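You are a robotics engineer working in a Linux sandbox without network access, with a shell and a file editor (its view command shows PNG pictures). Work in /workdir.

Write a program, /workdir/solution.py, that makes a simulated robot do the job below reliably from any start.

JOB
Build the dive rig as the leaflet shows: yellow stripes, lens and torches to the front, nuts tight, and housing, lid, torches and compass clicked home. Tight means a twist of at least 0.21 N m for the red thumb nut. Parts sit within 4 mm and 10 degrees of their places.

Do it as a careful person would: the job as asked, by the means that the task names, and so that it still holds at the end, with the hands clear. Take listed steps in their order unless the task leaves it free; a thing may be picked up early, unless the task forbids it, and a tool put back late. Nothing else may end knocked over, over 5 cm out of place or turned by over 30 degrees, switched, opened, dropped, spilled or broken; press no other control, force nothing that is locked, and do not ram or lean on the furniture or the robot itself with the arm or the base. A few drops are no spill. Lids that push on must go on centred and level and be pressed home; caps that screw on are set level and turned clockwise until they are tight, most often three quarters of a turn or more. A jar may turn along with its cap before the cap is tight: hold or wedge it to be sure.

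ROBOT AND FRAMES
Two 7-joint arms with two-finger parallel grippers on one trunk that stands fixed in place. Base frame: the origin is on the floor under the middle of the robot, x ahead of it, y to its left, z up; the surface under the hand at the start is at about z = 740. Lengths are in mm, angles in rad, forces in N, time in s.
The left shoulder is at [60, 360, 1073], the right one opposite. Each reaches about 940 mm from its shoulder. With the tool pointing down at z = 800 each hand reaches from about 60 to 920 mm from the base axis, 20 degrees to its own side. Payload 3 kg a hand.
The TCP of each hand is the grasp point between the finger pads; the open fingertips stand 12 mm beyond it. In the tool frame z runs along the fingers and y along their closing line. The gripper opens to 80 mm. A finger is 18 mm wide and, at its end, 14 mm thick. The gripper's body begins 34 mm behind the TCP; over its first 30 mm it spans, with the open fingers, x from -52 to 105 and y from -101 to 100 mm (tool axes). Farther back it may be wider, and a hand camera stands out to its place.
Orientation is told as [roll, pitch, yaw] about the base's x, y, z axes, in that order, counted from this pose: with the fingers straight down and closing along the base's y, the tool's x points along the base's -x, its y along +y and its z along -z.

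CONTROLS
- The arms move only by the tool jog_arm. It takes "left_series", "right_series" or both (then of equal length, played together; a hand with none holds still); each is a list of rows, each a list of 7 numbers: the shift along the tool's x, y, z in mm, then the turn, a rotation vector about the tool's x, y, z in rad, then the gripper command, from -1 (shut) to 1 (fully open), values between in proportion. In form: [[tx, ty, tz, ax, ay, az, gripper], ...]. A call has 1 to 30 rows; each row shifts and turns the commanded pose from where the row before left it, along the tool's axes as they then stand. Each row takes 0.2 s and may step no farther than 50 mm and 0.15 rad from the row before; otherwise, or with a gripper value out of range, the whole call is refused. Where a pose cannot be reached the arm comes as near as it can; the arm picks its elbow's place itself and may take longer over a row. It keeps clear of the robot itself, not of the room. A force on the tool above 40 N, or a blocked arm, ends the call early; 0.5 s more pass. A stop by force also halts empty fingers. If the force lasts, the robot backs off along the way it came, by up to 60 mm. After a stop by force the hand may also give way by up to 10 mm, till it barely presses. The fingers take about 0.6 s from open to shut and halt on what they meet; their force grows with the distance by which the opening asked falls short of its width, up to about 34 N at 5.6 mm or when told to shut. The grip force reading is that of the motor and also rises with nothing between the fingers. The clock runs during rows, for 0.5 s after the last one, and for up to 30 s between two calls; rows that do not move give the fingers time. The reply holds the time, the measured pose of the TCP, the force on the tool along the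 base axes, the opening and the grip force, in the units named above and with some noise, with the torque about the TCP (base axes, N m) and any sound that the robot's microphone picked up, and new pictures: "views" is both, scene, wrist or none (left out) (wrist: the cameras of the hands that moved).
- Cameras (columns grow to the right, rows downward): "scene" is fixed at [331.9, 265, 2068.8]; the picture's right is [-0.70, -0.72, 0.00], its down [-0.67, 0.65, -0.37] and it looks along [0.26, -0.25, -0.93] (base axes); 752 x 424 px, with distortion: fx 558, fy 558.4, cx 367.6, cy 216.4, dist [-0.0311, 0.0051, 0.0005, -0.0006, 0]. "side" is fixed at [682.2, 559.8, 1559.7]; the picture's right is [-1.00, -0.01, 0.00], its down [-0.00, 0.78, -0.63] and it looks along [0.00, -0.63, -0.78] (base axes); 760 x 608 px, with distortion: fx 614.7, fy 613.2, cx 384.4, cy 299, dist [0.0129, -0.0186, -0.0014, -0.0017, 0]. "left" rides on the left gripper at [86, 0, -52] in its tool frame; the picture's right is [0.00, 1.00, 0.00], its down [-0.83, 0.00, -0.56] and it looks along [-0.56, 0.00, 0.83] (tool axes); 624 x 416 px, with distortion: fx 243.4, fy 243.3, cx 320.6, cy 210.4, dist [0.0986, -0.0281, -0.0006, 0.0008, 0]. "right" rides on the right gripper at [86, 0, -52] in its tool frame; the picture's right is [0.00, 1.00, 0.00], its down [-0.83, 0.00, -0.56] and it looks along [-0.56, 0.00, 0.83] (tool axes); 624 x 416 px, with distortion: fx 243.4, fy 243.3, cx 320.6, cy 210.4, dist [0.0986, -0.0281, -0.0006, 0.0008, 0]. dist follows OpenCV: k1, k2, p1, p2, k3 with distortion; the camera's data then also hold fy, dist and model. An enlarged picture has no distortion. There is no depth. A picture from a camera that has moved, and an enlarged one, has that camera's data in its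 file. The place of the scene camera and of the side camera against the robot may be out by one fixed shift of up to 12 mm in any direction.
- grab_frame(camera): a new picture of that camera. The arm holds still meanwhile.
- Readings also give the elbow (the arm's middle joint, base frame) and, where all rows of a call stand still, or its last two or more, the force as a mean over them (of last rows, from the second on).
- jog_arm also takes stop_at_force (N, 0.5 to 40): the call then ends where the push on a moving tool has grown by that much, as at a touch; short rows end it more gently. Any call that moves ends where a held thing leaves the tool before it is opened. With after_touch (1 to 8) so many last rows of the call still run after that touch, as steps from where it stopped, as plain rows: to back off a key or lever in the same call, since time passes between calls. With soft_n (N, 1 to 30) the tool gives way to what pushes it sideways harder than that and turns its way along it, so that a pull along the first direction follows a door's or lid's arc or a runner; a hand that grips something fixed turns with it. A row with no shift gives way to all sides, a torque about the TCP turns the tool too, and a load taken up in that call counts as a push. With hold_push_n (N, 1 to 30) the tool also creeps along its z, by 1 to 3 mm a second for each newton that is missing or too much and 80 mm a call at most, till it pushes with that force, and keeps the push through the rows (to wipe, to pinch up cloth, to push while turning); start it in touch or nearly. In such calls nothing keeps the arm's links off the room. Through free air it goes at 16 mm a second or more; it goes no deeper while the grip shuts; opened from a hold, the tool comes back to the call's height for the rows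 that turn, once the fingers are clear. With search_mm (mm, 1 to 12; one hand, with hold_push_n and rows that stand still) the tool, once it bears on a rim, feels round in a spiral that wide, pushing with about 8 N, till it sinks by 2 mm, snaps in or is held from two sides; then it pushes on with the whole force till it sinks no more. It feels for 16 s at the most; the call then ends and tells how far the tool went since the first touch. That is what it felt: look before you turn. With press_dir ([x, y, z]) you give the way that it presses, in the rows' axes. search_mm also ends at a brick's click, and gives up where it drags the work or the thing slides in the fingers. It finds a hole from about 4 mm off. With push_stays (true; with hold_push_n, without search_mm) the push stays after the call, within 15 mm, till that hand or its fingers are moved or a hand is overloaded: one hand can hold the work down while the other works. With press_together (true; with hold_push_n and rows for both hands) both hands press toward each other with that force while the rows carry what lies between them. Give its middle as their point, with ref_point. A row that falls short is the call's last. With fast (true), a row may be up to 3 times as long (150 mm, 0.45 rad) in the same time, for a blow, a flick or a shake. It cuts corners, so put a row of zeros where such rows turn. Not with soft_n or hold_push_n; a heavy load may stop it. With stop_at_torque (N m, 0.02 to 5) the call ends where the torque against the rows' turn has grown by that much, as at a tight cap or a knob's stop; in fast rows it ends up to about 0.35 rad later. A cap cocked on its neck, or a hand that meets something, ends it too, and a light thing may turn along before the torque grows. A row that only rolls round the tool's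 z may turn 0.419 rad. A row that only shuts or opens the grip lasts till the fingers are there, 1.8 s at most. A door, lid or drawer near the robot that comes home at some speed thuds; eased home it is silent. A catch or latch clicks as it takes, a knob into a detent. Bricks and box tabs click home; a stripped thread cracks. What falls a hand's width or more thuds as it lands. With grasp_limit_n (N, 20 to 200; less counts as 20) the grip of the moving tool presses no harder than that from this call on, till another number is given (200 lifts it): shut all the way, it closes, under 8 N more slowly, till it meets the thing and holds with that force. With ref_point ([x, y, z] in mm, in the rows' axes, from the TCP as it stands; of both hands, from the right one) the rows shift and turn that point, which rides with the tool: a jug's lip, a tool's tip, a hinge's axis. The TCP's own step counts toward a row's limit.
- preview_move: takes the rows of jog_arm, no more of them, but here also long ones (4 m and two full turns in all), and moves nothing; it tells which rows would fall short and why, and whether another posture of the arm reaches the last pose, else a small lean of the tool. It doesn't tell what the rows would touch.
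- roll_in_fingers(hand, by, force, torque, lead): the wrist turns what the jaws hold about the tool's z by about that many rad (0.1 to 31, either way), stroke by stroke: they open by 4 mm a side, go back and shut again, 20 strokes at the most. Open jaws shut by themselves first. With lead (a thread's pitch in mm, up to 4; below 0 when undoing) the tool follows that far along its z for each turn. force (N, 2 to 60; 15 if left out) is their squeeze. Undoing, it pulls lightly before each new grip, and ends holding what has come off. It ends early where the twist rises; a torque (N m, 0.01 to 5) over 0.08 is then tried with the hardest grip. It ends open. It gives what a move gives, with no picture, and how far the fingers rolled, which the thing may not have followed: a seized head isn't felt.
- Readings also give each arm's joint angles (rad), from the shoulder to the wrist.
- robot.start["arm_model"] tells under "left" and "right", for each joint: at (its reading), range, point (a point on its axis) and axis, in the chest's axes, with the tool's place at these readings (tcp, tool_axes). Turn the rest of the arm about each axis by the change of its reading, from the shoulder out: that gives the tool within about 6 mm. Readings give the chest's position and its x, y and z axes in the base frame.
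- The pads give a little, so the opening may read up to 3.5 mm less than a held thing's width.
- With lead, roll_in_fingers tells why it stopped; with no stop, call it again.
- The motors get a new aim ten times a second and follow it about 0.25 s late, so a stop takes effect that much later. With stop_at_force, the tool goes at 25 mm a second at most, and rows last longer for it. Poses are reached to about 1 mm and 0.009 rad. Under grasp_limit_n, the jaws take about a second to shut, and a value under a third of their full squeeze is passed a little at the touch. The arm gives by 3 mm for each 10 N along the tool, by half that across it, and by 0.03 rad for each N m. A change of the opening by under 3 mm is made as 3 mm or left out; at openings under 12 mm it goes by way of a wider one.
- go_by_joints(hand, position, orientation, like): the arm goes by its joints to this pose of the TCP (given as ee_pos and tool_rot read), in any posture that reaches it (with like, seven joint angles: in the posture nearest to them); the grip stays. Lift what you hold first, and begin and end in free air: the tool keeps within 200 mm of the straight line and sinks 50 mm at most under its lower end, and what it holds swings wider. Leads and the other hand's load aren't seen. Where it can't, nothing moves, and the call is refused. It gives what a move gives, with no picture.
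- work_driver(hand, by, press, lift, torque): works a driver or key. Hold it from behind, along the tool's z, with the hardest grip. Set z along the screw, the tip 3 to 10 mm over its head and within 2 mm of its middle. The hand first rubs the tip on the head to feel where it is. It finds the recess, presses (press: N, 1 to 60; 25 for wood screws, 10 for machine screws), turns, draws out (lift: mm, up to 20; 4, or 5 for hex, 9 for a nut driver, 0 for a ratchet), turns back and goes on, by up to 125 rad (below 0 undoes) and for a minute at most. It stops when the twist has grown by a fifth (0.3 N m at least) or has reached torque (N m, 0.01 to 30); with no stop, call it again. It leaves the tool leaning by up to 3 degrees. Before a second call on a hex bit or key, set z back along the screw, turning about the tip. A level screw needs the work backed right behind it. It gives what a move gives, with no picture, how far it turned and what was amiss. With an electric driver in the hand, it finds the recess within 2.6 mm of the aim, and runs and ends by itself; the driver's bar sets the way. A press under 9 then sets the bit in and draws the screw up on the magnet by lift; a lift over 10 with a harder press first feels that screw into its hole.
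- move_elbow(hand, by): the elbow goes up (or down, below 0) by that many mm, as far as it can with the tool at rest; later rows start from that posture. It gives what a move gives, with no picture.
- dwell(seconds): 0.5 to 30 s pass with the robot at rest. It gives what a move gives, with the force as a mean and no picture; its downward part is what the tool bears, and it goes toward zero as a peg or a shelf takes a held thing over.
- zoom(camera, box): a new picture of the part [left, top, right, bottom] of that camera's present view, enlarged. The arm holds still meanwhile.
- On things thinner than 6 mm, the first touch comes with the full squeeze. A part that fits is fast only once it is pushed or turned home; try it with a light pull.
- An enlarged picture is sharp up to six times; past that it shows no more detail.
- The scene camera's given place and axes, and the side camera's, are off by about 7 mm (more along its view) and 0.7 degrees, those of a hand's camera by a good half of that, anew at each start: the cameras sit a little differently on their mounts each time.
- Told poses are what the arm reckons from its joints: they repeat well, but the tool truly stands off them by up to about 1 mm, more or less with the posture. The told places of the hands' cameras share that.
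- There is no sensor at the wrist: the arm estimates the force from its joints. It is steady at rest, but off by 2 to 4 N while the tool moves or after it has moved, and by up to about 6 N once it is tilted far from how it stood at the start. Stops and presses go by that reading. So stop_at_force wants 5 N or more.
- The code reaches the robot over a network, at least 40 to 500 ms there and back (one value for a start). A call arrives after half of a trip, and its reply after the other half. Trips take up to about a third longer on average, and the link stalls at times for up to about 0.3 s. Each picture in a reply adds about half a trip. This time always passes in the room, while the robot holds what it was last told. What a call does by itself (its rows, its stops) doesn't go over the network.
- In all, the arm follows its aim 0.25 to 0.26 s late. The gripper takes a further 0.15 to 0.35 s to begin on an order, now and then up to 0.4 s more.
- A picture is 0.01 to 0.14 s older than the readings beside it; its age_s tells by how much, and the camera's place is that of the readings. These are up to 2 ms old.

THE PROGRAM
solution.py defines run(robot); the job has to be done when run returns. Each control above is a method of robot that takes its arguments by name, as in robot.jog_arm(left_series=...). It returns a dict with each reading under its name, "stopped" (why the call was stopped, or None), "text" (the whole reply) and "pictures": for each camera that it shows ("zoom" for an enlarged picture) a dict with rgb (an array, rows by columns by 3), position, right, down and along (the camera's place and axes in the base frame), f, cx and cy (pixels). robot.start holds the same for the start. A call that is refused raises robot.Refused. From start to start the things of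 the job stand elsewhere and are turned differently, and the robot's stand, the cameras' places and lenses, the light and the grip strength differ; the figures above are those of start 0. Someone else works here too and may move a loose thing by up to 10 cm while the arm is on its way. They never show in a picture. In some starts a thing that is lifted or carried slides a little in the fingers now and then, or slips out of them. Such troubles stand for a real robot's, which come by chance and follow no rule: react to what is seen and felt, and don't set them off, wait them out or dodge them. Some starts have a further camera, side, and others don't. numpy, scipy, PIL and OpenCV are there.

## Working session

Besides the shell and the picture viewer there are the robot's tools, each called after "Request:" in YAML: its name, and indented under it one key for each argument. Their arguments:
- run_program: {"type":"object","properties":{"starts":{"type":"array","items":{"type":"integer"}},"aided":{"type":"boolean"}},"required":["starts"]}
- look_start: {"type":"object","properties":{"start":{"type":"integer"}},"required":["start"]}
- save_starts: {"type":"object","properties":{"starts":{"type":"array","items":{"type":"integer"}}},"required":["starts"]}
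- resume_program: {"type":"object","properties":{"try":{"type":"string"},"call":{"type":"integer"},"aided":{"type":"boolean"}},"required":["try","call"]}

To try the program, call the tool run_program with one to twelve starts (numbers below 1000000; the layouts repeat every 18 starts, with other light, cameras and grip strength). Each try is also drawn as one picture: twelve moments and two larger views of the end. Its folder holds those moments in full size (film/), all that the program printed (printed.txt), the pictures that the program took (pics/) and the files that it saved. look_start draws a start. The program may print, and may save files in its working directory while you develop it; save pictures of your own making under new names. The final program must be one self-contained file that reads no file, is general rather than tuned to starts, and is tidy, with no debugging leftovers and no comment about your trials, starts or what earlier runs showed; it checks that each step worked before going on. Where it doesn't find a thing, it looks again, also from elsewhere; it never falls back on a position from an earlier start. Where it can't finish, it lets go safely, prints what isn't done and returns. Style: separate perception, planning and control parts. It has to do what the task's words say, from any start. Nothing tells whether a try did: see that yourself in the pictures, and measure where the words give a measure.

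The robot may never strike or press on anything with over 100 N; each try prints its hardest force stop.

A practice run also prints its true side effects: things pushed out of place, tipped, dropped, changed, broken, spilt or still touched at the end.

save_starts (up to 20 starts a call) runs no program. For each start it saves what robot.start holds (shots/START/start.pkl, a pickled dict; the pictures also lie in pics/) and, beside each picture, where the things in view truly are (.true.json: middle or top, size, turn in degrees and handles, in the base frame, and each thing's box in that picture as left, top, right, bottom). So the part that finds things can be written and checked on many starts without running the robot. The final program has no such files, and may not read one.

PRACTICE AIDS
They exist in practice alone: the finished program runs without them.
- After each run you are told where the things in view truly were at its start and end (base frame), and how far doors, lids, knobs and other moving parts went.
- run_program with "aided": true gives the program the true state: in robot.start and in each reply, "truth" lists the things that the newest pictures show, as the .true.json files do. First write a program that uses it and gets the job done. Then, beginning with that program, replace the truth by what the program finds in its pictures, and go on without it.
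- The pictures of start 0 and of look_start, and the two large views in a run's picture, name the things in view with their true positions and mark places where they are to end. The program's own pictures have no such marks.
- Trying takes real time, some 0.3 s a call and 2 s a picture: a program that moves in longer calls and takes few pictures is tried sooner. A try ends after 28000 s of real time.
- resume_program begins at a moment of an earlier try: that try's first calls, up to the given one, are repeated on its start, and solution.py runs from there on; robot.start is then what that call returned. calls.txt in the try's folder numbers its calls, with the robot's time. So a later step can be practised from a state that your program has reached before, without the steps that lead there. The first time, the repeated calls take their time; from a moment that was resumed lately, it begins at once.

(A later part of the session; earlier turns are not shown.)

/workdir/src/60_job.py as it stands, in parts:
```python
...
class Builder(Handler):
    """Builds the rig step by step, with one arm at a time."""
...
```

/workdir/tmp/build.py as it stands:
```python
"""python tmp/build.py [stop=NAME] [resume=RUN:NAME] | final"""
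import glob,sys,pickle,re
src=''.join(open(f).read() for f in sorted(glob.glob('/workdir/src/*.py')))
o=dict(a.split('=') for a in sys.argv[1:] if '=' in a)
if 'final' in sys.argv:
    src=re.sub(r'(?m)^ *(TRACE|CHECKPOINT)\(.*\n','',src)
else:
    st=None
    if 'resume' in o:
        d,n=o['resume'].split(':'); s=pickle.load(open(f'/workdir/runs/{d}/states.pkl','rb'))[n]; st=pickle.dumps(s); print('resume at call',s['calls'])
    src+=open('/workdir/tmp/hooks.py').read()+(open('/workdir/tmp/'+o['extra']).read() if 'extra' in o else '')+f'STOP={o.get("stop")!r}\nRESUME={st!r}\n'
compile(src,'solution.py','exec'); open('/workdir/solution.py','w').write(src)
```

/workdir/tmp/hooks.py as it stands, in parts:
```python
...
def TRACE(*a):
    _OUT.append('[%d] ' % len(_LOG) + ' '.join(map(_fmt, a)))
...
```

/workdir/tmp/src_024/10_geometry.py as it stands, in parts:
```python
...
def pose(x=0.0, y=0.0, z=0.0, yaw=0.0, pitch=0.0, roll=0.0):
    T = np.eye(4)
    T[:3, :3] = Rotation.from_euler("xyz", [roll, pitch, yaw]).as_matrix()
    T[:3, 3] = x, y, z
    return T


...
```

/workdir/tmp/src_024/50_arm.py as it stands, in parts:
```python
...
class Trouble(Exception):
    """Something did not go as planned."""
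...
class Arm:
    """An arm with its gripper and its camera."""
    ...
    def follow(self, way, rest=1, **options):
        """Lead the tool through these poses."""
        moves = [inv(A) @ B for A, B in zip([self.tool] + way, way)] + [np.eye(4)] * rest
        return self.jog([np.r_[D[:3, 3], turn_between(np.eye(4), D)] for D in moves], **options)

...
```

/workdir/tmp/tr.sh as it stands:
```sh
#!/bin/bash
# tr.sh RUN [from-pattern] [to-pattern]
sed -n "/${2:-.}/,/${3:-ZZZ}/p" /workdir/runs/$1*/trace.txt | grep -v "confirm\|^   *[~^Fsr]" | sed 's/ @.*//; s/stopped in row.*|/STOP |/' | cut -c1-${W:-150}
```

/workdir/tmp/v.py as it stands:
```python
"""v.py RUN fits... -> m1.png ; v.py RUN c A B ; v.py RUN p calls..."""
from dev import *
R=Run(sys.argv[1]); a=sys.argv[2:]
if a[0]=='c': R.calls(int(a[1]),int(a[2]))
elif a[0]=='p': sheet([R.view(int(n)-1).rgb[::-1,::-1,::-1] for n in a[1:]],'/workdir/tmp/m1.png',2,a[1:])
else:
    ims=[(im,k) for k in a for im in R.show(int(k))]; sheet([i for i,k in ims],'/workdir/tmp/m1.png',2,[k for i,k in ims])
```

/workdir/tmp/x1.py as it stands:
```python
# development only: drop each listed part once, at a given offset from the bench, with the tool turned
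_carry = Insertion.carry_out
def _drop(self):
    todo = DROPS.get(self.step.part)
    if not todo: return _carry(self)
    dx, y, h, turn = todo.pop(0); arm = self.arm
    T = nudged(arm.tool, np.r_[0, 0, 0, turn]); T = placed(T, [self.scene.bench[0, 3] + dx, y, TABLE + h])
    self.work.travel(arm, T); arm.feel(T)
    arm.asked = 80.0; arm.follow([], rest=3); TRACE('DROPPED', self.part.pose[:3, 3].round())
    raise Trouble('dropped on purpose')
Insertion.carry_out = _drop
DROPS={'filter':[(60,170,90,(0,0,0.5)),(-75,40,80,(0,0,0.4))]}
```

```bash
cd /workdir; W=170 bash tmp/tr.sh 025_start22 | grep -v "suspect\|rig #\|carrier" | head -70
```

```text
[2] ===== base t=294.0 cpu 0
[2] ===== 3_filter t=294.0 cpu 0
[2] plan grip False 1.80 0.00 w 29.40
[5] take grip left [650.51 231.48 822.66   0.     0.     0.63] 45 [-62.5 -69.7]
[10] gripped 28.20 [ 0.3 -0.6  0.5]
[13] held grip #6 e0.81 c1.00 n201 in1.0 x=0.33,-0.068,-0.007,-0.004,-0,-0.003
[15]    ! jog_arm 330.20 STOP | 
[15] set down [ 0.8 -0.2  0.3] 3.70
[18] plan filter True 2.00 18.73 w 4
[21] take filter left [582.91 232.69 787.9    1.53  -0.21   0.01] 20 [-17.5 -60.2]
[26] gripped 3.00 [ 0.8 -0.  -0. ]
[30] DROPPED [483. 170. 788.]
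[30] TROUBLE dropped on purpose
[30] ===== T30 t=355.5 cpu 12
[42] elbow [ 192.   226.  1340.1] [25. 79. 14.] [ 202.1  257.9 1349.1]
[45] fallen filter #32 e0.85 c1.00 n461 in1.0 x=-0.001,0.008,0.002,0.001,0.3,-0.001
[45] plan filter False 11.50 0.00 w 44
[48] take filter left [475.93 167.03 754.98  -2.68   0.02  -0.11] 60 [  0.1 -38.1]
[53] gripped 42.60 [ 0.4  0.7 -0.2]
[56] elbow [ 206.8  397.2 1361.9] [-34. -82.  15.] [ 190.8  361.1 1371.9]
[58] held filter #38 e0.88 c0.63 n184 in1.0 x=-2.27,-0.025,1.01,0.021,0.009,0.004
[61] take filter right [ 483.05   -0.56 1045.45   -0.01    0.01    0.2 ] 20 [-290.7   -8.3]
[66] gripped 3.00 [ 0.4 -0.1  0. ]
[71] elbow [  18.   140.8 1311.9] [-59. 210.  72.] [ -30.1  279.  1376.1]
[74] DROPPED [348.  40. 776.]
[74] TROUBLE dropped on purpose
[74] ===== T74 t=447.7 cpu 20
[85] elbow [  29.   290.  1391.1] [39. 64.  8.] [  36.   299.9 1392.9]
[90] fallen filter #61 e0.74 c0.99 n485 in1.0 x=0.019,0.006,0.018,-0,-0.29,-0
[90] plan filter True 2.10 18.73 w 4
[93] take filter left [348.56  39.54 781.94   0.41  -0.09   0.19] 20 [-27.1  -5.8]
[98] gripped 3.00 [-0.  -0.6  0.3]
[101] elbow [ 233.3  301.1 1343. ] [-66. -60.  15.] [ 208.  277. 1352.]
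[103] held filter #68 e0.86 c0.99 n116 in1.0 x=0.47,-0.3,0.23,-0.003,-0.002,-0.001
[103] miss [-0.04  0.21] [0.    0.001 0.005] 58.05
[106] held filter #71 e0.82 c0.99 n116 in1.0 x=-0.2,-0.033,0.065,0.001,-0.001,-0.001
[106] miss [-0.31  0.32] [-0.001 -0.001 -0.007] 28.68
[106] drop 18.73 18.45
[109] inserted 18.70 [-0.1 -0.3  0. ] 1.30
[114] seated filter #74 e0.93 c1.00 n168 in1.0 x=1.07,-1.05,-0.55,0.012,-0,0.001
[114] ===== 4_weight t=510.2 cpu 27
[114] plan weight True 4.30 77.90 w 46
[116] elbow [ 320.2  397.9 1267.1] [-17. -89.  18.] [ 313.1  360.1 1279. ]
[118] take weight left [705.39 225.36 756.98  -2.36   0.    -0.  ] 62 [  0.  -28.7]
[123] gripped 44.70 [0.1 0.2 0.6]
[127] held weight #79 e0.79 c0.97 n336 in1.0 x=-0.38,0.018,0.27,0.002,-0.005,0.001
[127] miss [-0.11 -1.57] [0.    0.005 0.001] 137.53
[130] held weight #81 e0.78 c0.96 n336 in1.0 x=0.015,0.03,-0.031,0,0,0.001
[130] miss [0.03 0.08] [0.001 0.003 0.001] 125.75
[130] drop 77.90 77.12
[133] inserted 76.50 [1.1 0.6 0.3] 0.00
[138] seated weight #83 e0.83 c0.81 n366 in1.0 x=-0.039,0.63,0.83,0.002,0.002
[138] ===== 5_weight t=554.4 cpu 32
```

View /workdir/runs/025_start22/film.png

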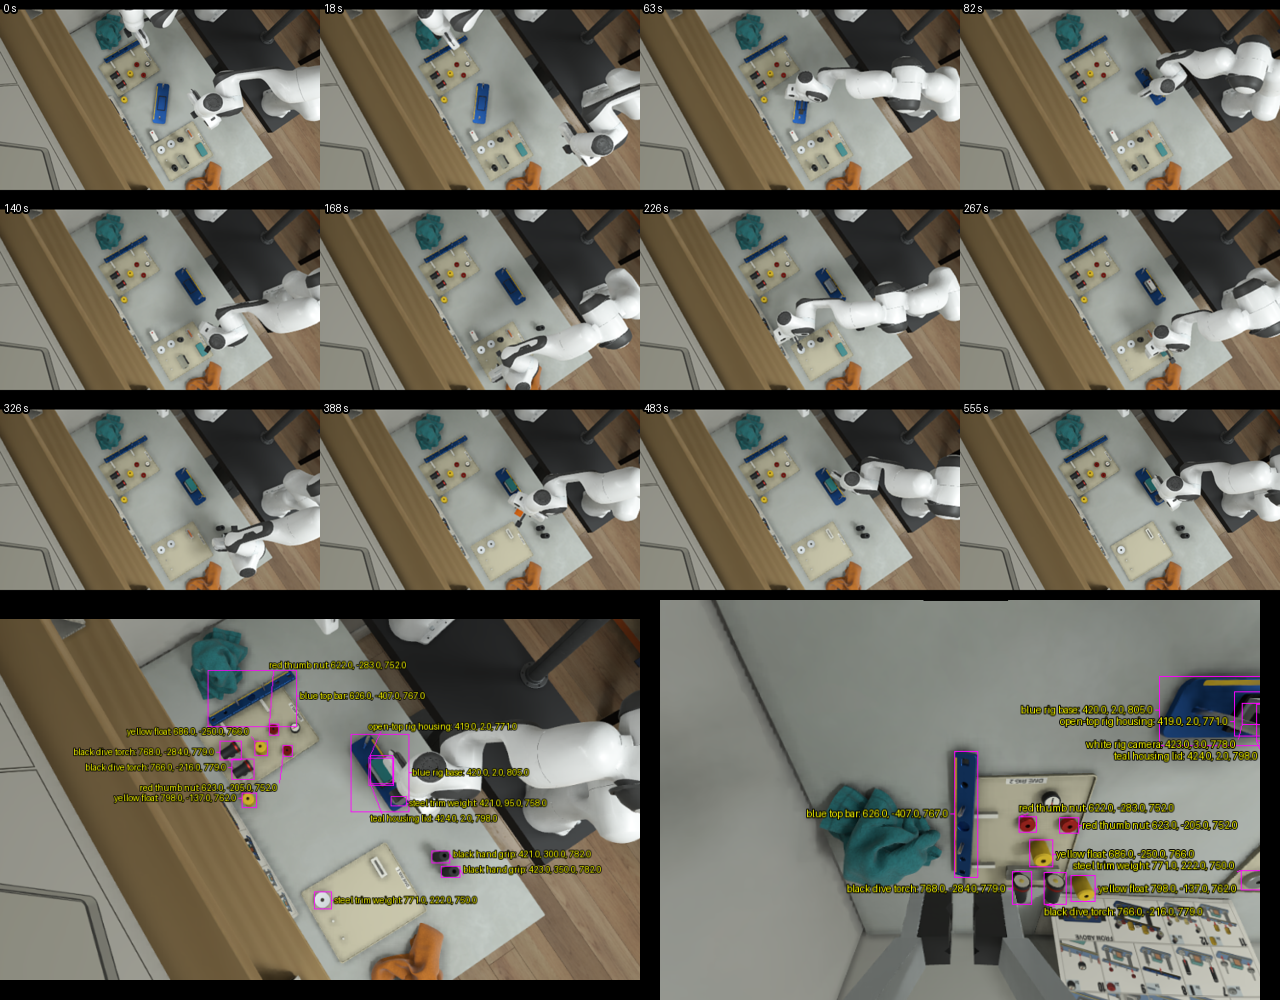

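```bash
cd /workdir; cat > tmp/x_fuzz.py <<'E'
# development only: open the fingers at a random moment of a carry, at most once for each part
_go = Arm.go; _dropped = set(); _rng = []
def _go2(self, way):
    if not _rng: _rng.append(np.random.default_rng(int(abs(_START[0]['left_ee_pos'][1] * 1000 + _START[0]['right_ee_pos'][0] * 10)) + SEED))
    t = self.load; rng = _rng[0]
    key = t and (t.kind.name, sum(x.mounted for x in _B[0].scene.things))
    if not t or key in _dropped or len(way) < 6: return _go(self, way)
    _dropped.add(key)
    if rng.random() > CHANCE.get(t.kind.name, CHANCE['']): return _go(self, way)
    k = 1 + int((len(way) - 4) * rng.random() ** 1.5)
    self.follow(way[:k], rest=0); self.asked = self.width + 6; TRACE('DROPPED', t.kind.name, t.pose[:3, 3].round())
    self.follow(way[k:k + 4])
    raise Trouble('dropped on purpose')
Arm.go = _go2
_B = []; _init = Builder.__init__
def _init2(self, robot): _init(self, robot); _B.append(self)
Builder.__init__ = _init2
E
cat tmp/x_fuzz.py > tmp/x1.py; echo "SEED=1; CHANCE={'':0.25,'filter':0.8,'bar':0.6,'compass':0.5,'camera':0.4}" >> tmp/x1.py
python tmp/build.py extra=x1.py
```

```text
(no output)
```

Request:
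run_program:
  starts: [18,19,34,35,38,39,41,42]

```text
start 18: the program ran to its end; ended at 1669 s after 845 calls; force stops 0; side effects: none; picture: runs/026_start18/film.png
truly, at the start (base frame, mm): blue rig base middle [729.0, -49.0, 805.0], turned 3.0 degrees; steel trim weight middle [824.0, 75.0, 746.0], turned 3.0 degrees; black hand grip middle [826.0, 260.0, 786.0], turned -135.0 degrees; steel trim weight middle [737.0, 151.0, 750.0], turned -2.0 degrees; black hand grip middle [811.0, 202.0, 786.0], turned -42.0 degrees; white rig camera middle [685.0, 285.0, 766.0], turned -90.0 degrees; orange slide filter middle [635.0, 173.0, 766.0], turned -90.0 degrees; blue top bar middle [723.0, -407.0, 771.0], turned 0.0 degrees; yellow float middle [603.0, -195.0, 762.0], turned 79.0 degrees; yellow float middle [754.0, -348.0, 766.0], turned -122.0 degrees; open-top rig housing middle [748.0, 285.0, 763.0], turned -90.0 degrees; teal housing lid middle [634.0, 274.0, 752.0], turned 89.0 degrees; red thumb nut middle [673.0, -257.0, 752.0], turned -90.0 degrees; red thumb nut middle [673.0, -325.0, 752.0], turned -90.0 degrees; black dive torch middle [819.0, -263.0, 779.0], turned -90.0 degrees; black dive torch middle [819.0, -331.0, 779.0], turned -90.0 degrees
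truly, at the end (base frame, mm): blue rig base middle [472.0, 1.0, 805.0], turned -91.0 degrees; steel trim weight middle [470.0, -91.0, 758.0], turned 47.0 degrees; black hand grip middle [471.0, -91.0, 806.0], turned -136.0 degrees; steel trim weight middle [473.0, 93.0, 758.0], turned 88.0 degrees; black hand grip middle [473.0, 92.0, 806.0], turned 107.0 degrees; white rig camera middle [475.0, 1.0, 778.0], turned -90.0 degrees; orange slide filter middle [452.0, 1.0, 785.0], turned -90.0 degrees; blue top bar middle [472.0, 0.0, 865.0], turned -91.0 degrees; yellow float middle [472.0, -46.0, 878.0], turned 78.0 degrees; yellow float middle [473.0, 46.0, 878.0], turned -122.0 degrees; open-top rig housing middle [471.0, 1.0, 771.0], turned -91.0 degrees; teal housing lid middle [476.0, 1.0, 798.0], turned -91.0 degrees; red thumb nut middle [471.0, -91.0, 864.0], turned -151.0 degrees; red thumb nut middle [473.0, 93.0, 864.0], turned -112.0 degrees; black dive torch middle [471.0, -134.0, 879.0], turned -91.0 degrees; black dive torch middle [474.0, 134.0, 879.0], turned -90.0 degrees
Trying again: dropped on purpose.
Trying again: the hand met something on its way to the housing.
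Trying again: the hand met something on its way to the housing.
Trying again: the hand met something on its way to the housing.
Trying again: the hand met something on its way to the housing.
Trying again: the hand met something on its way to the housing.
Trying again: dropped on purpose.
Trying again: dropped on purpose.
Trying again: the filter did not come up with the hand.
Trying again: the filter did not come up with the hand.
Trying again: dropped on purpose.
not done []
calls 845 t 1668.6 cpu 239

start 19: the program ran to its end; ended at 1662 s after 897 calls; force stops 0; side effects: none; picture: runs/026_start19/film.png
truly, at the start (base frame, mm): blue rig base middle [728.0, 23.0, 805.0], turned -179.0 degrees; steel trim weight middle [810.0, 121.0, 746.0], turned -112.0 degrees; black hand grip middle [846.0, 308.0, 786.0], turned -148.0 degrees; steel trim weight middle [631.0, 123.0, 746.0], turned 47.0 degrees; black hand grip middle [709.0, 161.0, 782.0], turned -122.0 degrees; white rig camera middle [866.0, 118.0, 762.0], turned 92.0 degrees; orange slide filter middle [635.0, 234.0, 766.0], turned -92.0 degrees; blue top bar middle [723.0, -357.0, 771.0], turned 0.0 degrees; yellow float middle [686.0, -145.0, 762.0], turned 51.0 degrees; yellow float middle [741.0, -275.0, 766.0], turned -90.0 degrees; open-top rig housing middle [752.0, 342.0, 763.0], turned -92.0 degrees; teal housing lid middle [627.0, 346.0, 752.0], turned -92.0 degrees; red thumb nut middle [673.0, -207.0, 752.0], turned -90.0 degrees; red thumb nut middle [673.0, -275.0, 752.0], turned -90.0 degrees; black dive torch middle [819.0, -213.0, 779.0], turned -90.0 degrees; black dive torch middle [819.0, -281.0, 779.0], turned -90.0 degrees
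truly, at the end (base frame, mm): blue rig base middle [472.0, 2.0, 805.0], turned -90.0 degrees; steel trim weight middle [472.0, -89.0, 758.0], turned 10.0 degrees; black hand grip middle [472.0, 94.0, 806.0], turned -148.0 degrees; steel trim weight middle [472.0, 94.0, 758.0], turned 46.0 degrees; black hand grip middle [473.0, -90.0, 806.0], turned 114.0 degrees; white rig camera middle [476.0, 4.0, 778.0], turned -90.0 degrees; orange slide filter middle [453.0, 2.0, 785.0], turned 90.0 degrees; blue top bar middle [473.0, 2.0, 865.0], turned -90.0 degrees; yellow float middle [473.0, -43.0, 878.0], turned 51.0 degrees; yellow float middle [473.0, 48.0, 878.0], turned -90.0 degrees; open-top rig housing middle [471.0, 2.0, 771.0], turned -90.0 degrees; teal housing lid middle [476.0, 2.0, 798.0], turned 90.0 degrees; red thumb nut middle [472.0, 94.0, 864.0], turned -155.0 degrees; red thumb nut middle [472.0, -90.0, 864.0], turned 95.0 degrees; black dive torch middle [473.0, -132.0, 879.0], turned -90.0 degrees; black dive torch middle [473.0, 136.0, 879.0], turned -90.0 degrees
Trying again: dropped on purpose.
Trying again: dropped on purpose.
Trying again: dropped on purpose.
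Trying again: dropped on purpose.
Trying again: dropped on purpose.
Trying again: dropped on purpose.
Trying again: dropped on purpose.
not done []
calls 897 t 1661.6 cpu 230

start 34: the program ran to its end; ended at 2182 s after 943 calls; force stops 0; side effects: none; picture: runs/026_start34/film.png
truly, at the start (base frame, mm): blue rig base middle [632.0, -27.0, 805.0], turned 133.0 degrees; steel trim weight middle [617.0, 143.0, 746.0], turned 69.0 degrees; black hand grip middle [717.0, 241.0, 786.0], turned 111.0 degrees; steel trim weight middle [645.0, 243.0, 750.0], turned -73.0 degrees; black hand grip middle [760.0, 321.0, 786.0], turned 143.0 degrees; white rig camera middle [635.0, 335.0, 766.0], turned -90.0 degrees; orange slide filter middle [585.0, 223.0, 766.0], turned -90.0 degrees; blue top bar middle [785.0, -372.0, 769.0], turned -174.0 degrees; yellow float middle [691.0, -207.0, 766.0], turned -90.0 degrees; yellow float middle [699.0, -293.0, 766.0], turned 112.0 degrees; open-top rig housing middle [698.0, 335.0, 763.0], turned -90.0 degrees; teal housing lid middle [573.0, 335.0, 752.0], turned -90.0 degrees; red thumb nut middle [623.0, -207.0, 752.0], turned -90.0 degrees; red thumb nut middle [623.0, -275.0, 752.0], turned -90.0 degrees; black dive torch middle [769.0, -213.0, 779.0], turned -90.0 degrees; black dive torch middle [769.0, -281.0, 779.0], turned -90.0 degrees
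truly, at the end (base frame, mm): blue rig base middle [419.0, 1.0, 805.0], turned -90.0 degrees; steel trim weight middle [419.0, 93.0, 758.0], turned 159.0 degrees; black hand grip middle [420.0, 93.0, 806.0], turned 110.0 degrees; steel trim weight middle [419.0, -91.0, 758.0], turned -14.0 degrees; black hand grip middle [420.0, -92.0, 806.0], turned -36.0 degrees; white rig camera middle [422.0, 1.0, 778.0], turned -90.0 degrees; orange slide filter middle [400.0, 0.0, 785.0], turned 90.0 degrees; blue top bar middle [420.0, 1.0, 865.0], turned -90.0 degrees; yellow float middle [420.0, -45.0, 878.0], turned -90.0 degrees; yellow float middle [420.0, 47.0, 878.0], turned 111.0 degrees; open-top rig housing middle [418.0, 1.0, 771.0], turned -90.0 degrees; teal housing lid middle [423.0, 1.0, 798.0], turned 90.0 degrees; red thumb nut middle [419.0, -91.0, 864.0], turned -142.0 degrees; red thumb nut middle [419.0, 93.0, 864.0], turned -80.0 degrees; black dive torch middle [420.0, 135.0, 879.0], turned -90.0 degrees; black dive torch middle [420.0, -133.0, 879.0], turned -90.0 degrees
Trying again: dropped on purpose.
Trying again: dropped on purpose.
Trying again: dropped on purpose.
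Trying again: dropped on purpose.
Trying again: there is no way to take the compass.
not done []
calls 943 t 2181.6 cpu 258

start 35: the program ran to its end; ended at 1781 s after 923 calls; force stops 0; side effects: none; picture: runs/026_start35/film.png
truly, at the start (base frame, mm): blue rig base middle [617.0, -99.0, 805.0], turned 152.0 degrees; steel trim weight middle [588.0, 40.0, 746.0], turned -75.0 degrees; black hand grip middle [777.0, 241.0, 786.0], turned -90.0 degrees; steel trim weight middle [785.0, 25.0, 746.0], turned -178.0 degrees; black hand grip middle [699.0, 159.0, 786.0], turned -127.0 degrees; white rig camera middle [633.0, 195.0, 766.0], turned -79.0 degrees; orange slide filter middle [585.0, 123.0, 766.0], turned -90.0 degrees; blue top bar middle [673.0, -457.0, 771.0], turned 0.0 degrees; yellow float middle [607.0, -235.0, 762.0], turned -52.0 degrees; yellow float middle [684.0, -354.0, 766.0], turned -142.0 degrees; open-top rig housing middle [698.0, 235.0, 763.0], turned -90.0 degrees; teal housing lid middle [573.0, 235.0, 752.0], turned -90.0 degrees; red thumb nut middle [623.0, -307.0, 752.0], turned -90.0 degrees; red thumb nut middle [623.0, -375.0, 752.0], turned -90.0 degrees; black dive torch middle [769.0, -313.0, 779.0], turned -90.0 degrees; black dive torch middle [769.0, -381.0, 779.0], turned -90.0 degrees
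truly, at the end (base frame, mm): blue rig base middle [419.0, -1.0, 805.0], turned -91.0 degrees; steel trim weight middle [422.0, 92.0, 758.0], turned 13.0 degrees; black hand grip middle [417.0, -93.0, 806.0], turned 53.0 degrees; steel trim weight middle [417.0, -93.0, 758.0], turned 67.0 degrees; black hand grip middle [422.0, 91.0, 806.0], turned 49.0 degrees; white rig camera middle [423.0, 0.0, 778.0], turned -92.0 degrees; orange slide filter middle [399.0, 0.0, 785.0], turned -91.0 degrees; blue top bar middle [420.0, 0.0, 865.0], turned -91.0 degrees; yellow float middle [421.0, 46.0, 878.0], turned -53.0 degrees; yellow float middle [419.0, -46.0, 878.0], turned -117.0 degrees; open-top rig housing middle [418.0, 0.0, 771.0], turned -91.0 degrees; teal housing lid middle [423.0, -1.0, 798.0], turned 88.0 degrees; red thumb nut middle [417.0, -92.0, 864.0], turned -29.0 degrees; red thumb nut middle [421.0, 91.0, 864.0], turned -153.0 degrees; black dive torch middle [423.0, 134.0, 879.0], turned -91.0 degrees; black dive torch middle [416.0, -134.0, 879.0], turned -91.0 degrees
Trying again: dropped on purpose.
Trying again: dropped on purpose.
Trying again: dropped on purpose.
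Trying again: dropped on purpose.
Trying again: there is no way to take the compass.
Trying again: there is no way to take the compass.
Trying again: there is no way to take the compass.
Trying again: dropped on purpose.
not done []
calls 923 t 1780.6 cpu 238

start 38: the program ran to its end; ended at 5141 s after 2305 calls; force stops 0; side effects: none; picture: runs/026_start38/film.png
truly, at the start (base frame, mm): blue rig base middle [643.0, -13.0, 805.0], turned -135.0 degrees; steel trim weight middle [773.0, 219.0, 750.0], turned -90.0 degrees; black hand grip middle [800.0, 334.0, 786.0], turned -51.0 degrees; steel trim weight middle [684.0, 205.0, 750.0], turned -67.0 degrees; black hand grip middle [681.0, 136.0, 782.0], turned -9.0 degrees; white rig camera middle [641.0, 344.0, 766.0], turned 92.0 degrees; orange slide filter middle [585.0, 223.0, 766.0], turned -90.0 degrees; blue top bar middle [653.0, -399.0, 768.0], turned -9.0 degrees; yellow float middle [691.0, -207.0, 766.0], turned -90.0 degrees; yellow float middle [691.0, -275.0, 766.0], turned -90.0 degrees; open-top rig housing middle [698.0, 335.0, 763.0], turned -90.0 degrees; teal housing lid middle [573.0, 335.0, 752.0], turned -90.0 degrees; red thumb nut middle [623.0, -207.0, 752.0], turned -90.0 degrees; red thumb nut middle [623.0, -275.0, 752.0], turned -90.0 degrees; black dive torch middle [769.0, -213.0, 779.0], turned -90.0 degrees; black dive torch middle [769.0, -281.0, 779.0], turned -90.0 degrees
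truly, at the end (base frame, mm): blue rig base middle [422.0, 1.0, 805.0], turned -90.0 degrees; steel trim weight middle [773.0, 219.0, 750.0], turned -90.0 degrees; black hand grip middle [422.0, 300.0, 782.0], turned 130.0 degrees; steel trim weight middle [684.0, 205.0, 750.0], turned -67.0 degrees; black hand grip middle [681.0, 136.0, 782.0], turned -9.0 degrees; white rig camera middle [462.0, 350.0, 772.0], turned -30.0 degrees; orange slide filter middle [585.0, 223.0, 766.0], turned -90.0 degrees; blue top bar middle [653.0, -399.0, 768.0], turned -9.0 degrees; yellow float middle [691.0, -207.0, 766.0], turned -90.0 degrees; yellow float middle [691.0, -275.0, 766.0], turned -90.0 degrees; open-top rig housing middle [421.0, 1.0, 771.0], turned -90.0 degrees; teal housing lid middle [574.0, 335.0, 752.0], turned -89.0 degrees; red thumb nut middle [623.0, -207.0, 752.0], turned -90.0 degrees; red thumb nut middle [623.0, -275.0, 752.0], turned -90.0 degrees; black dive torch middle [769.0, -213.0, 779.0], turned -90.0 degrees; black dive torch middle [769.0, -281.0, 779.0], turned -90.0 degrees
Trying again: dropped on purpose.
Trying again: dropped on purpose.
Trying again: no camera was found.
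Trying again: no camera was found.
Trying again: no camera was found.
Trying again: no camera was found.
Trying again: no camera was found.
Trying again: dropped on purpose.
Trying again: no camera was found.
Trying again: no camera was found.
GAVE UP no camera was found
not done ['camera', 'lid', 'filter', 'weight', 'weight', 'grip', 'grip', 'bar', 'nut', 'nut', 'compass', 'float', 'float', 'torch', 'torch']
calls 2305 t 5140.4 cpu 1823

start 39: the program ran to its end; ended at 1491 s after 785 calls; force stops 0; side effects: none; picture: runs/026_start39/film.png
truly, at the start (base frame, mm): blue rig base middle [631.0, -19.0, 805.0], turned -4.0 degrees; steel trim weight middle [629.0, 190.0, 750.0], turned -115.0 degrees; black hand grip middle [608.0, 114.0, 782.0], turned 145.0 degrees; steel trim weight middle [775.0, 187.0, 750.0], turned -20.0 degrees; black hand grip middle [757.0, 269.0, 786.0], turned -156.0 degrees; white rig camera middle [626.0, 294.0, 766.0], turned -89.0 degrees; orange slide filter middle [577.0, 182.0, 766.0], turned -89.0 degrees; blue top bar middle [673.0, -407.0, 771.0], turned 0.0 degrees; yellow float middle [567.0, -178.0, 762.0], turned -144.0 degrees; yellow float middle [691.0, -325.0, 766.0], turned -90.0 degrees; open-top rig housing middle [689.0, 295.0, 763.0], turned -89.0 degrees; teal housing lid middle [564.0, 293.0, 752.0], turned -89.0 degrees; red thumb nut middle [623.0, -257.0, 752.0], turned -90.0 degrees; red thumb nut middle [637.0, -339.0, 752.0], turned 105.0 degrees; black dive torch middle [769.0, -263.0, 779.0], turned -90.0 degrees; black dive torch middle [769.0, -331.0, 779.0], turned -90.0 degrees
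truly, at the end (base frame, mm): blue rig base middle [395.0, 2.0, 805.0], turned -101.0 degrees; steel trim weight middle [412.0, 92.0, 758.0], turned 24.0 degrees; black hand grip middle [377.0, -89.0, 806.0], turned 133.0 degrees; steel trim weight middle [377.0, -88.0, 758.0], turned -176.0 degrees; black hand grip middle [413.0, 92.0, 806.0], turned -164.0 degrees; white rig camera middle [399.0, 2.0, 778.0], turned -104.0 degrees; orange slide filter middle [376.0, 5.0, 785.0], turned 79.0 degrees; blue top bar middle [395.0, 2.0, 865.0], turned -101.0 degrees; yellow float middle [386.0, -44.0, 878.0], turned 56.0 degrees; yellow float middle [404.0, 47.0, 878.0], turned 94.0 degrees; open-top rig housing middle [395.0, 2.0, 771.0], turned -101.0 degrees; teal housing lid middle [399.0, 1.0, 798.0], turned -101.0 degrees; red thumb nut middle [378.0, -89.0, 864.0], turned -164.0 degrees; red thumb nut middle [413.0, 92.0, 864.0], turned 99.0 degrees; black dive torch middle [420.0, 133.0, 879.0], turned -101.0 degrees; black dive torch middle [369.0, -130.0, 879.0], turned -101.0 degrees
Trying again: dropped on purpose.
Trying again: dropped on purpose.
Trying again: dropped on purpose.
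Trying again: the right arm did not get through (stopped in row 1 (right hand): the held thing left the tool; the commanded pose is now the measured one).
not done []
calls 785 t 1490.9 cpu 147

start 41: the program ran to its end; ended at 454 s after 228 calls; force stops 0; side effects: none; picture: runs/026_start41/film.png
truly, at the start (base frame, mm): blue rig base middle [694.0, 55.0, 805.0], turned -20.0 degrees; steel trim weight middle [834.0, 271.0, 750.0], turned -90.0 degrees; black hand grip middle [760.0, 275.0, 786.0], turned -54.0 degrees; steel trim weight middle [841.0, 190.0, 746.0], turned 56.0 degrees; black hand grip middle [640.0, 174.0, 782.0], turned -71.0 degrees; white rig camera middle [696.0, 387.0, 766.0], turned -90.0 degrees; orange slide filter middle [646.0, 275.0, 766.0], turned -90.0 degrees; blue top bar middle [727.0, -313.0, 771.0], turned 3.0 degrees; yellow float middle [624.0, -72.0, 762.0], turned -63.0 degrees; yellow float middle [727.0, -190.0, 766.0], turned -110.0 degrees; open-top rig housing middle [759.0, 387.0, 763.0], turned -90.0 degrees; teal housing lid middle [634.0, 387.0, 752.0], turned -90.0 degrees; red thumb nut middle [670.0, -166.0, 752.0], turned -87.0 degrees; red thumb nut middle [673.0, -234.0, 752.0], turned -87.0 degrees; black dive torch middle [816.0, -165.0, 779.0], turned -87.0 degrees; black dive torch middle [819.0, -233.0, 779.0], turned -87.0 degrees
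truly, at the end (base frame, mm): blue rig base middle [482.0, 1.0, 805.0], turned -90.0 degrees; steel trim weight middle [834.0, 271.0, 750.0], turned -90.0 degrees; black hand grip middle [760.0, 275.0, 786.0], turned -54.0 degrees; steel trim weight middle [841.0, 190.0, 746.0], turned 56.0 degrees; black hand grip middle [640.0, 174.0, 782.0], turned -71.0 degrees; white rig camera middle [486.0, 0.0, 778.0], turned -89.0 degrees; orange slide filter middle [554.0, 307.0, 762.0], turned 101.0 degrees; blue top bar middle [727.0, -313.0, 771.0], turned 3.0 degrees; yellow float middle [624.0, -72.0, 762.0], turned -63.0 degrees; yellow float middle [727.0, -190.0, 766.0], turned -110.0 degrees; open-top rig housing middle [481.0, 1.0, 771.0], turned -91.0 degrees; teal housing lid middle [486.0, 1.0, 798.0], turned 89.0 degrees; red thumb nut middle [670.0, -166.0, 752.0], turned -87.0 degrees; red thumb nut middle [673.0, -234.0, 752.0], turned -87.0 degrees; black dive torch middle [816.0, -165.0, 779.0], turned -87.0 degrees; black dive torch middle [819.0, -233.0, 779.0], turned -87.0 degrees
Trying again: dropped on purpose.
Trying again: dropped on purpose.
Trying again: there is no way to take the filter.
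Trying again: there is no way to take the filter.
Trying again: there is no way to take the filter.
Trying again: there is no way to take the filter.
Trying again: there is no way to take the filter.
Trying again: there is no way to take the filter.
Trying again: there is no way to take the filter.
GAVE UP there is no way to take the filter
not done ['filter', 'weight', 'weight', 'grip', 'grip', 'bar', 'nut', 'nut', 'compass', 'float', 'float', 'torch', 'torch']
calls 228 t 453.6 cpu 115

start 42: the program ran to its end; ended at 1739 s after 866 calls; force stops 0; side effects: none; picture: runs/026_start42/film.png
truly, at the start (base frame, mm): blue rig base middle [717.0, -74.0, 805.0], turned -93.0 degrees; steel trim weight middle [603.0, 93.0, 746.0], turned -44.0 degrees; black hand grip middle [836.0, 270.0, 786.0], turned -33.0 degrees; steel trim weight middle [752.0, 205.0, 750.0], turned 133.0 degrees; black hand grip middle [820.0, 68.0, 782.0], turned 120.0 degrees; white rig camera middle [694.0, 295.0, 766.0], turned -91.0 degrees; orange slide filter middle [643.0, 184.0, 766.0], turned -91.0 degrees; blue top bar middle [723.0, -407.0, 771.0], turned 0.0 degrees; yellow float middle [814.0, -188.0, 762.0], turned -26.0 degrees; yellow float middle [744.0, -301.0, 766.0], turned -154.0 degrees; open-top rig housing middle [757.0, 295.0, 763.0], turned -91.0 degrees; teal housing lid middle [632.0, 296.0, 752.0], turned -91.0 degrees; red thumb nut middle [684.0, -243.0, 752.0], turned 17.0 degrees; red thumb nut middle [673.0, -325.0, 752.0], turned -90.0 degrees; black dive torch middle [819.0, -263.0, 779.0], turned -90.0 degrees; black dive torch middle [819.0, -331.0, 779.0], turned -90.0 degrees
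truly, at the end (base frame, mm): blue rig base middle [479.0, 3.0, 805.0], turned -90.0 degrees; steel trim weight middle [479.0, 95.0, 758.0], turned 72.0 degrees; black hand grip middle [480.0, 94.0, 806.0], turned -179.0 degrees; steel trim weight middle [478.0, -89.0, 758.0], turned 134.0 degrees; black hand grip middle [478.0, -89.0, 806.0], turned -45.0 degrees; white rig camera middle [484.0, 1.0, 778.0], turned -91.0 degrees; orange slide filter middle [459.0, 3.0, 785.0], turned -90.0 degrees; blue top bar middle [478.0, 2.0, 865.0], turned -90.0 degrees; yellow float middle [478.0, -43.0, 878.0], turned -31.0 degrees; yellow float middle [479.0, 49.0, 878.0], turned -158.0 degrees; open-top rig housing middle [478.0, 3.0, 771.0], turned -91.0 degrees; teal housing lid middle [483.0, 3.0, 798.0], turned 89.0 degrees; red thumb nut middle [478.0, -89.0, 864.0], turned -124.0 degrees; red thumb nut middle [479.0, 95.0, 864.0], turned -141.0 degrees; black dive torch middle [726.0, -207.0, 762.0], turned 82.0 degrees; black dive torch middle [479.0, 136.0, 879.0], turned -90.0 degrees
Trying again: dropped on purpose.
Trying again: dropped on purpose.
Trying again: dropped on purpose.
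Trying again: dropped on purpose.
Trying again: dropped on purpose.
Trying again: dropped on purpose.
Trying again: the right arm did not get through (stopped in row 8 (right hand): the held thing left the tool; the commanded pose is now the measured one).
Trying again: dropped on purpose.
Trying again: there is no way to take the torch.
Trying again: there is no way to take the torch.
Trying again: there is no way to take the torch.
Trying again: there is no way to take the torch.
Trying again: there is no way to take the torch.
Trying again: there is no way to take the torch.
Trying again: there is no way to take the torch.
GAVE UP there is no way to take the torch
not done ['torch']
calls 866 t 1738.4 cpu 239
```

```bash
cd /workdir; echo 39; grep "rig #\|=====\|TROUBLE\|felt" runs/026_start39/trace.txt | awk '/rig #/{split($0,a,"@"); split(a[2],b,/[, y]+/); if((b[1]-px)^2>4||(b[4]-py)^2>1){print $1,"rig",a[2]}; px=b[1]; py=b[4]; next}{print}' | cut -c1-110 | grep -B2 "rig [0-9]" | head -30; echo 38; grep -v "confirm\|suspect\|elbow" runs/026_start38/trace.txt | sed -n '/1_camera/,$p' | cut -c1-170 | head -22
```

```text
39
[26] ===== base t=27.2 cpu 15
[42] ===== 0_housing t=78.7 cpu 25
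[55] rig 413.0,-1.7,740.6 y-90.0 l0.00
--
[326] felt [-3.5 -3.8  7.8] [ 1.6 -1.1  1. ]
[398] ===== 10_nut t=779.0 cpu 94
[410] rig 395.0,1.5,739.5 y-100.6 l0.00
--
[535] TROUBLE dropped on purpose
[535] ===== T535 t=1030.6 cpu 102
[541] rig 393.9,1.1,740.3 y-100.6 l0.00
[562] rig 396.2,1.8,740.3 y-100.6 l0.00
--
[610] TROUBLE dropped on purpose
[610] ===== T610 t=1170.8 cpu 114
[616] rig 394.2,1.4,740.0 y-100.8 l0.00
38
[135] ===== 1_camera t=325.9 cpu 118
[135] plan camera False 28.90 0.00 w 44
[139] take camera left [513.52 311.54 765.44   2.68   0.24   0.28] 60 [-3.  -5.7]
[147] rig #283 e0.68 c0.71 n614 in1.0 x=0.81,-0.19,-0.8,0.001 @422.0,0.6,739.4 y-89.7 l0.00
[155] fallen camera #369 e0.08 c0.80 n1012 in1.0 x=-0.32,-0.85,-0.6,-0.015,0.039,0.036 @728.1,241.3,798.6 y66.5 l1.96
[161] fallen camera #372 e0.14 c0.77 n1040 in1.0 x=-3.39,-0.18,1.1,-0.007,0.11,-0.003 @662.5,205.8,774.1 y11.5 l1.68
[169] fallen camera #459 e0.18 c0.86 n1229 in1.0 x=0.9,0.19,1.37,-0.01,-0.005,-0.065 @530.7,308.3,790.0 y81.7 l2.93
[175] fallen camera #465 e0.17 c0.86 n1218 in1.0 x=-1.68,0.63,0.12,-0.06,-0.034,0.069 @522.6,292.7,790.2 y-90.5 l1.88
[183] fallen camera #547 e0.18 c0.74 n1038 in1.0 x=-2.27,-2.21,-1.11,0.052,0.05,0.027 @639.4,185.3,770.7 y66.6 l1.58
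[192] fallen camera #556 e0.07 c0.97 n1200 in1.0 x=0.091,-0.72,4.09,-0.016,0.046,0.064 @552.9,-133.9,781.1 y92.0 l1.81
[201] fallen camera #632 e0.13 c0.87 n1205 in1.0 x=-3.72,3.6,-0.82,0.14,0.004,0.03 @499.7,341.6,794.0 y60.3 l2.07
[207] fallen camera #638 e0.06 c0.74 n1196 in1.0 x=-1.1,-0.35,0.3,0.056,0.02,0.027 @696.0,428.7,790.2 y163.3 l2.91
[215] fallen camera #704 e0.20 c0.84 n1044 in1.0 x=-0.65,-1.9,-0.89,-0.011,-0.002,-0.005 @523.3,332.2,790.4 y147.4 l2.83
[221] fallen camera #711 e0.07 c0.71 n1063 in1.0 x=-0.39,1.35,1.09,0.039,0.031,0.054 @527.9,241.6,791.9 y131.5 l2.34
[229] fallen camera #765 e0.18 c0.96 n1266 in1.0 x=-2.31,0.46,-1.98,-0.09,0.076,-0.019 @743.9,557.2,788.1 y-102.4 l3.01
[237] fallen camera #826 e0.21 c0.98 n1116 in1.0 x=-0.21,-2.53,0.22,-0.1,-0.039,0.034 @781.2,278.5,804.1 y-115.3 l2.09
[243] fallen camera #832 e0.10 c0.92 n933 in1.0 x=-0.14,-0.16,-0.45,0.01,-0.012,-0.038 @671.4,203.4,793.0 y-80.2 l2.21
[253] fallen camera #926 e0.07 c0.36 n736 in1.0 x=-1,2.06,-0.87,0.003,-0.048,0.016 @383.5,-102.6,791.3 y-87.1 l3.09
[260] fallen camera #927 e0.05 c0.71 n879 in1.0 x=0.12,-0.54,0.83,-0.022,0.001,0.003 @628.4,126.7,779.9 y33.3 l1.76
[270] fallen camera #1017 e0.05 c0.72 n1009 in1.0 x=0.65,-0.53,0.83,0.001,-0.021,0.021 @605.4,386.4,791.1 y-149.9 l2.08
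[278] fallen camera #1032 e0.38 c0.76 n950 in1.0 x=1.28,0.006,0.82,-0.005,-0.028,0.002 @818.4,-274.4,795.0 y106.8 l2.33
[286] fallen camera #1076 e0.21 c0.83 n995 in1.0 x=-1.3,0.57,3.45,-0.015,0.008,-0.011 @854.1,-252.0,778.6 y-136.9 l1.82
```

```bash
cd /workdir/tmp; W=150 bash tr.sh 026_start39 "9_nut" "10_nut" | head -40; python v.py 026_start39 c 324 352 | cut -c1-190
```

```text
[306] ===== 9_nut t=605.9 cpu 91
[306] plan nut True 1.20 0.00 w 29.80
[308] elbow [ 229.1 -274.2 1338.9] [  2. -80.  12.] [ 229.  -297.9 1344.9]
[310] take nut right [ 635.99 -339.2   759.92    0.      0.     -0.  ] 46 [ -2.9 -13.3]
[315] gripped 28.40 [0.2 0.5 0.3]
[319] held nut #291 e0.86 c0.99 n204 in1.0 x=0.49,-0.004,-0.55,-0.001,0.005,-0
[319] rig #292 e0.69 c0.88 n1557 in0.9 x=-0.63,-0.42,0.79,0.002
[319] miss [-1.42  0.35] [ 0.001 -0.008  0.007] 40.55
[322] held nut #293 e0.85 c0.99 n204 in1.0 x=0.085,0.01,-0.067,-0.001,0,-0
[322] rig #294 e0.66 c0.91 n1312 in0.9 x=0.4,-0.12,0.19,-0.002
[322] miss [-0.42  0.19] [-0.002  0.    -0.003] 21.03
[322] drop 0.00 0.00
[325]    ! jog_arm 641.90 STOP | 
[325] inserted 13.00 [ 1.9 -2.   1.2] -0.10
[326]    ! jog_arm 656.90 STOP | the right tool went since the first touch: [-2.5, -3.8, 0.0]
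[326] felt [-3.5 -3.8  7.8] [ 1.6 -1.1  1. ]
[334] stroke 5 [0.2  0.39 0.28] [ 3.2  3.8 -1.5] 28.80
[341] stroke 5 [0.02 0.4  0.05] [ 4.8  4.5 -1.6] 28.80
[348] stroke 5 [0.08 0.28 0.04] [ 2.6 -2.  -1.6] 29.50
[355] stroke 5 [ 0.1   0.39 -0.02] [ 2.8 -2.1 -1.5] 28.80
[362] stroke 5 [ 0.04  0.27 -0.03] [ 3.2 -1.3 -0.7] 29.50
[369] stroke 5 [0.1  0.43 0.  ] [ 1.8 -2.4 -2. ] 28.40
[376] stroke 5 [0.15 0.16 0.11] [ 1.4 -1.2 -0.2] 29.50
[383]    ! jog_arm 759.80 STOP | 
[383] stroke 5 [ 0.2   0.18 -0.16] [ 0.6 -0.9 -0.2] 29.20
[388]    ! jog_arm 768.40 STOP | 
[388] stroke 0.80 [0.53 0.34 0.01] [ 2.1 -4.7 -1.7] 28.40
[393]    ! jog_arm 774.20 STOP | 
[393] stroke 0.80 [0.15 0.3  0.01] [ 1.6 -1.8 -1. ] 28.40
[398] seated nut #295 e0.85 c0.97 n266 in1.0 x=-0.32,-1.44,0.91,-0.003,-0.003
[398] ===== 10_nut t=779.0 cpu 94
324 jog_ r 7 [-0.2 -0.2  6.7] 9.0 t 640.8 [412.7, 92.5, 885.4] [-0.007, -0.005, 0.517] F [1.3, -4.5, 6.3] M [0.24, 0.48, 0.06] w 28.4 
325 jog_ r 9 [-0.3 -0.6 15.4] 9.0 t 641.9 [412.7, 92.3, 885.0] [-0.009, -0.005, 0.517] F [1.9, -2.0, 1.2] M [0.1, 0.2, -0.02] w 28.4 STOP
326 jog_ r 2 [0. 0. 0.]  t 656.9 [409.9, 88.3, 879.8] [-0.001, -0.01, 0.476] F [1.6, -1.1, 1.0] M [0.16, 0.11, -0.12] w 28.4 STOP
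327 jog_ r 2 [0. 0. 0.]  t 658.4 [409.9, 88.3, 879.8] [-0.001, -0.01, 0.476] F [1.9, -0.5, -0.4] M [0.08, 0.24, -0.02] w 36.4 
328 jog_ r 2 [0. 0. 0.]  t 659.5 [409.9, 88.3, 879.8] [-0.001, -0.01, 0.476] F [1.9, -0.4, -0.4] M [0.06, 0.24, -0.01] w 36.4 
329 jog_ r 1 [-4.1  1.7  5.1]  t 660.4 [413.0, 91.7, 874.4] [0.0, 0.0, 0.477] F [1.0, -2.7, -0.8] M [0.22, 0.15, 0.12] w 36.4 
330 jog_ r 10 [0. 0. 0.]  t 663.1 [413.4, 91.9, 874.7] [0.0, 0.0, -2.201] F [0.7, -1.6, -0.5] M [0.18, 0.2, 0.04] w 36.4 
331 jog_ r 1 [-0.5 -0.4 -0.1]  t 664.0 [412.5, 91.6, 874.7] [0.0, 0.0, -2.206] F [1.4, -1.2, -0.9] M [0.13, 0.31, 0.02] w 36.4 
332 jog_ r 2 [0. 0. 0.]  t 665.5 [412.7, 91.5, 874.7] [0.0, 0.0, -2.206] F [1.8, -1.4, -0.8] M [0.11, 0.3, 0.04] w 29.2 
333 jog_ r 1 [0. 0. 1.]  t 666.4 [412.7, 91.5, 874.7] [0.0, 0.0, -2.206] F [1.3, -2.0, 1.8] M [0.09, 0.31, 0.04] w 29.2 
334 jog_ r 14 [0. 0. 0.]  t 669.9 [412.8, 93.7, 873.7] [0.0, 0.002, -0.921] F [3.2, 3.8, -1.5] M [0.2, 0.39, 0.28] w 28.8 
335 jog_ r 2 [0. 0. 0.]  t 671.6 [412.8, 93.7, 873.7] [-0.001, 0.0, -0.924] F [2.4, -2.0, -1.5] M [0.16, 0.37, 0.24] w 35.6 
336 jog_ r 1 [-1.5 -1.2 -1.1]  t 672.5 [412.6, 89.5, 874.8] [0.0, 0.002, -0.924] F [2.3, -1.2, -2.5] M [0.09, 0.29, -0.05] w 35.6 
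337 jog_ r 13 [0. 0. 0.]  t 675.9 [412.4, 90.0, 874.6] [0.005, 0.0, -2.309] F [1.0, -1.1, 1.2] M [-0.06, 0.15, 0.12] w 35.6 
338 jog_ r 1 [ 1.5 -0.9 -0.2]  t 676.8 [413.0, 91.1, 874.7] [-0.002, 0.004, -2.314] F [0.0, -2.3, 1.7] M [0.09, 0.2, 0.02] w 35.6 
339 jog_ r 2 [0. 0. 0.]  t 678.1 [413.1, 91.2, 874.7] [-0.005, -0.003, -2.314] F [1.0, -2.1, 1.3] M [0.16, 0.12, -0.02] w 29.2 
340 jog_ r 1 [0. 0. 1.]  t 679.0 [413.1, 91.2, 874.7] [-0.005, -0.003, -2.316] F [0.5, -2.7, 3.8] M [0.13, 0.13, -0.01] w 29.2 
341 jog_ r 14 [0. 0. 0.]  t 682.5 [413.2, 92.3, 873.6] [0.002, 0.007, -1.038] F [4.8, 4.5, -1.6] M [0.02, 0.4, 0.05] w 28.8 
342 jog_ r 2 [0. 0. 0.]  t 684.2 [413.3, 92.3, 873.5] [0.0, 0.007, -1.042] F [2.9, -1.7, -2.2] M [0.1, 0.48, 0.06] w 35.6 
343 jog_ r 1 [-0.2 -0.7 -1.3]  t 685.1 [412.1, 91.0, 874.8] [0.0, -0.002, -1.034] F [2.9, -1.6, -3.0] M [0.18, 0.27, -0.07] w 35.6 
344 jog_ r 14 [0. 0. 0.]  t 688.6 [412.4, 90.0, 874.9] [0.002, -0.003, -2.311] F [1.4, -1.5, -1.4] M [-0.06, 0.21, 0.16] w 35.6 
345 jog_ r 1 [ 1.5 -0.9  0.1]  t 689.5 [412.5, 92.4, 874.8] [0.002, -0.004, -2.316] F [2.0, -1.7, -1.1] M [0.15, 0.3, -0.02] w 35.6 
346 jog_ r 2 [0. 0. 0.]  t 690.8 [413.2, 92.6, 875.0] [-0.002, 0.0, -2.316] F [0.8, -2.4, -1.1] M [0.09, 0.26, 0.08] w 29.5 
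347 jog_ r 1 [0. 0. 1.]  t 691.7 [413.2, 92.6, 875.0] [-0.002, 0.0, -2.316] F [0.4, -2.7, 0.7] M [0.07, 0.28, 0.08] w 29.5 
348 jog_ r 14 [0. 0. 0.]  t 695.3 [412.4, 92.4, 874.0] [-0.002, 0.0, -1.031] F [2.6, -2.0, -1.6] M [0.08, 0.28, 0.04] w 29.5 
349 jog_ r 2 [0. 0. 0.]  t 696.8 [412.3, 92.4, 874.0] [-0.002, 0.0, -1.031] F [2.4, -1.9, -1.6] M [0.09, 0.3, -0.01] w 36.4 
350 jog_ r 1 [-0.8  0.1 -0.8]  t 697.7 [412.9, 91.7, 875.0] [-0.002, 0.0, -1.031] F [1.8, -1.6, -1.5] M [0.15, 0.26, 0.07] w 36.4 
351 jog_ r 14 [0. 0. 0.]  t 701.4 [413.0, 91.7, 874.7] [0.004, 0.002, -2.306] F [2.2, -1.1, 0.8] M [0.12, 0.26, 0.01] w 36.4 
352 jog_ r 1 [-0.1 -0.2 -0.1]  t 702.4 [413.1, 91.7, 874.8] [-0.003, 0.0, -2.308] F [2.7, -2.3, 1.6] M [0.27, 0.36, -0.11] w 36.4 
```

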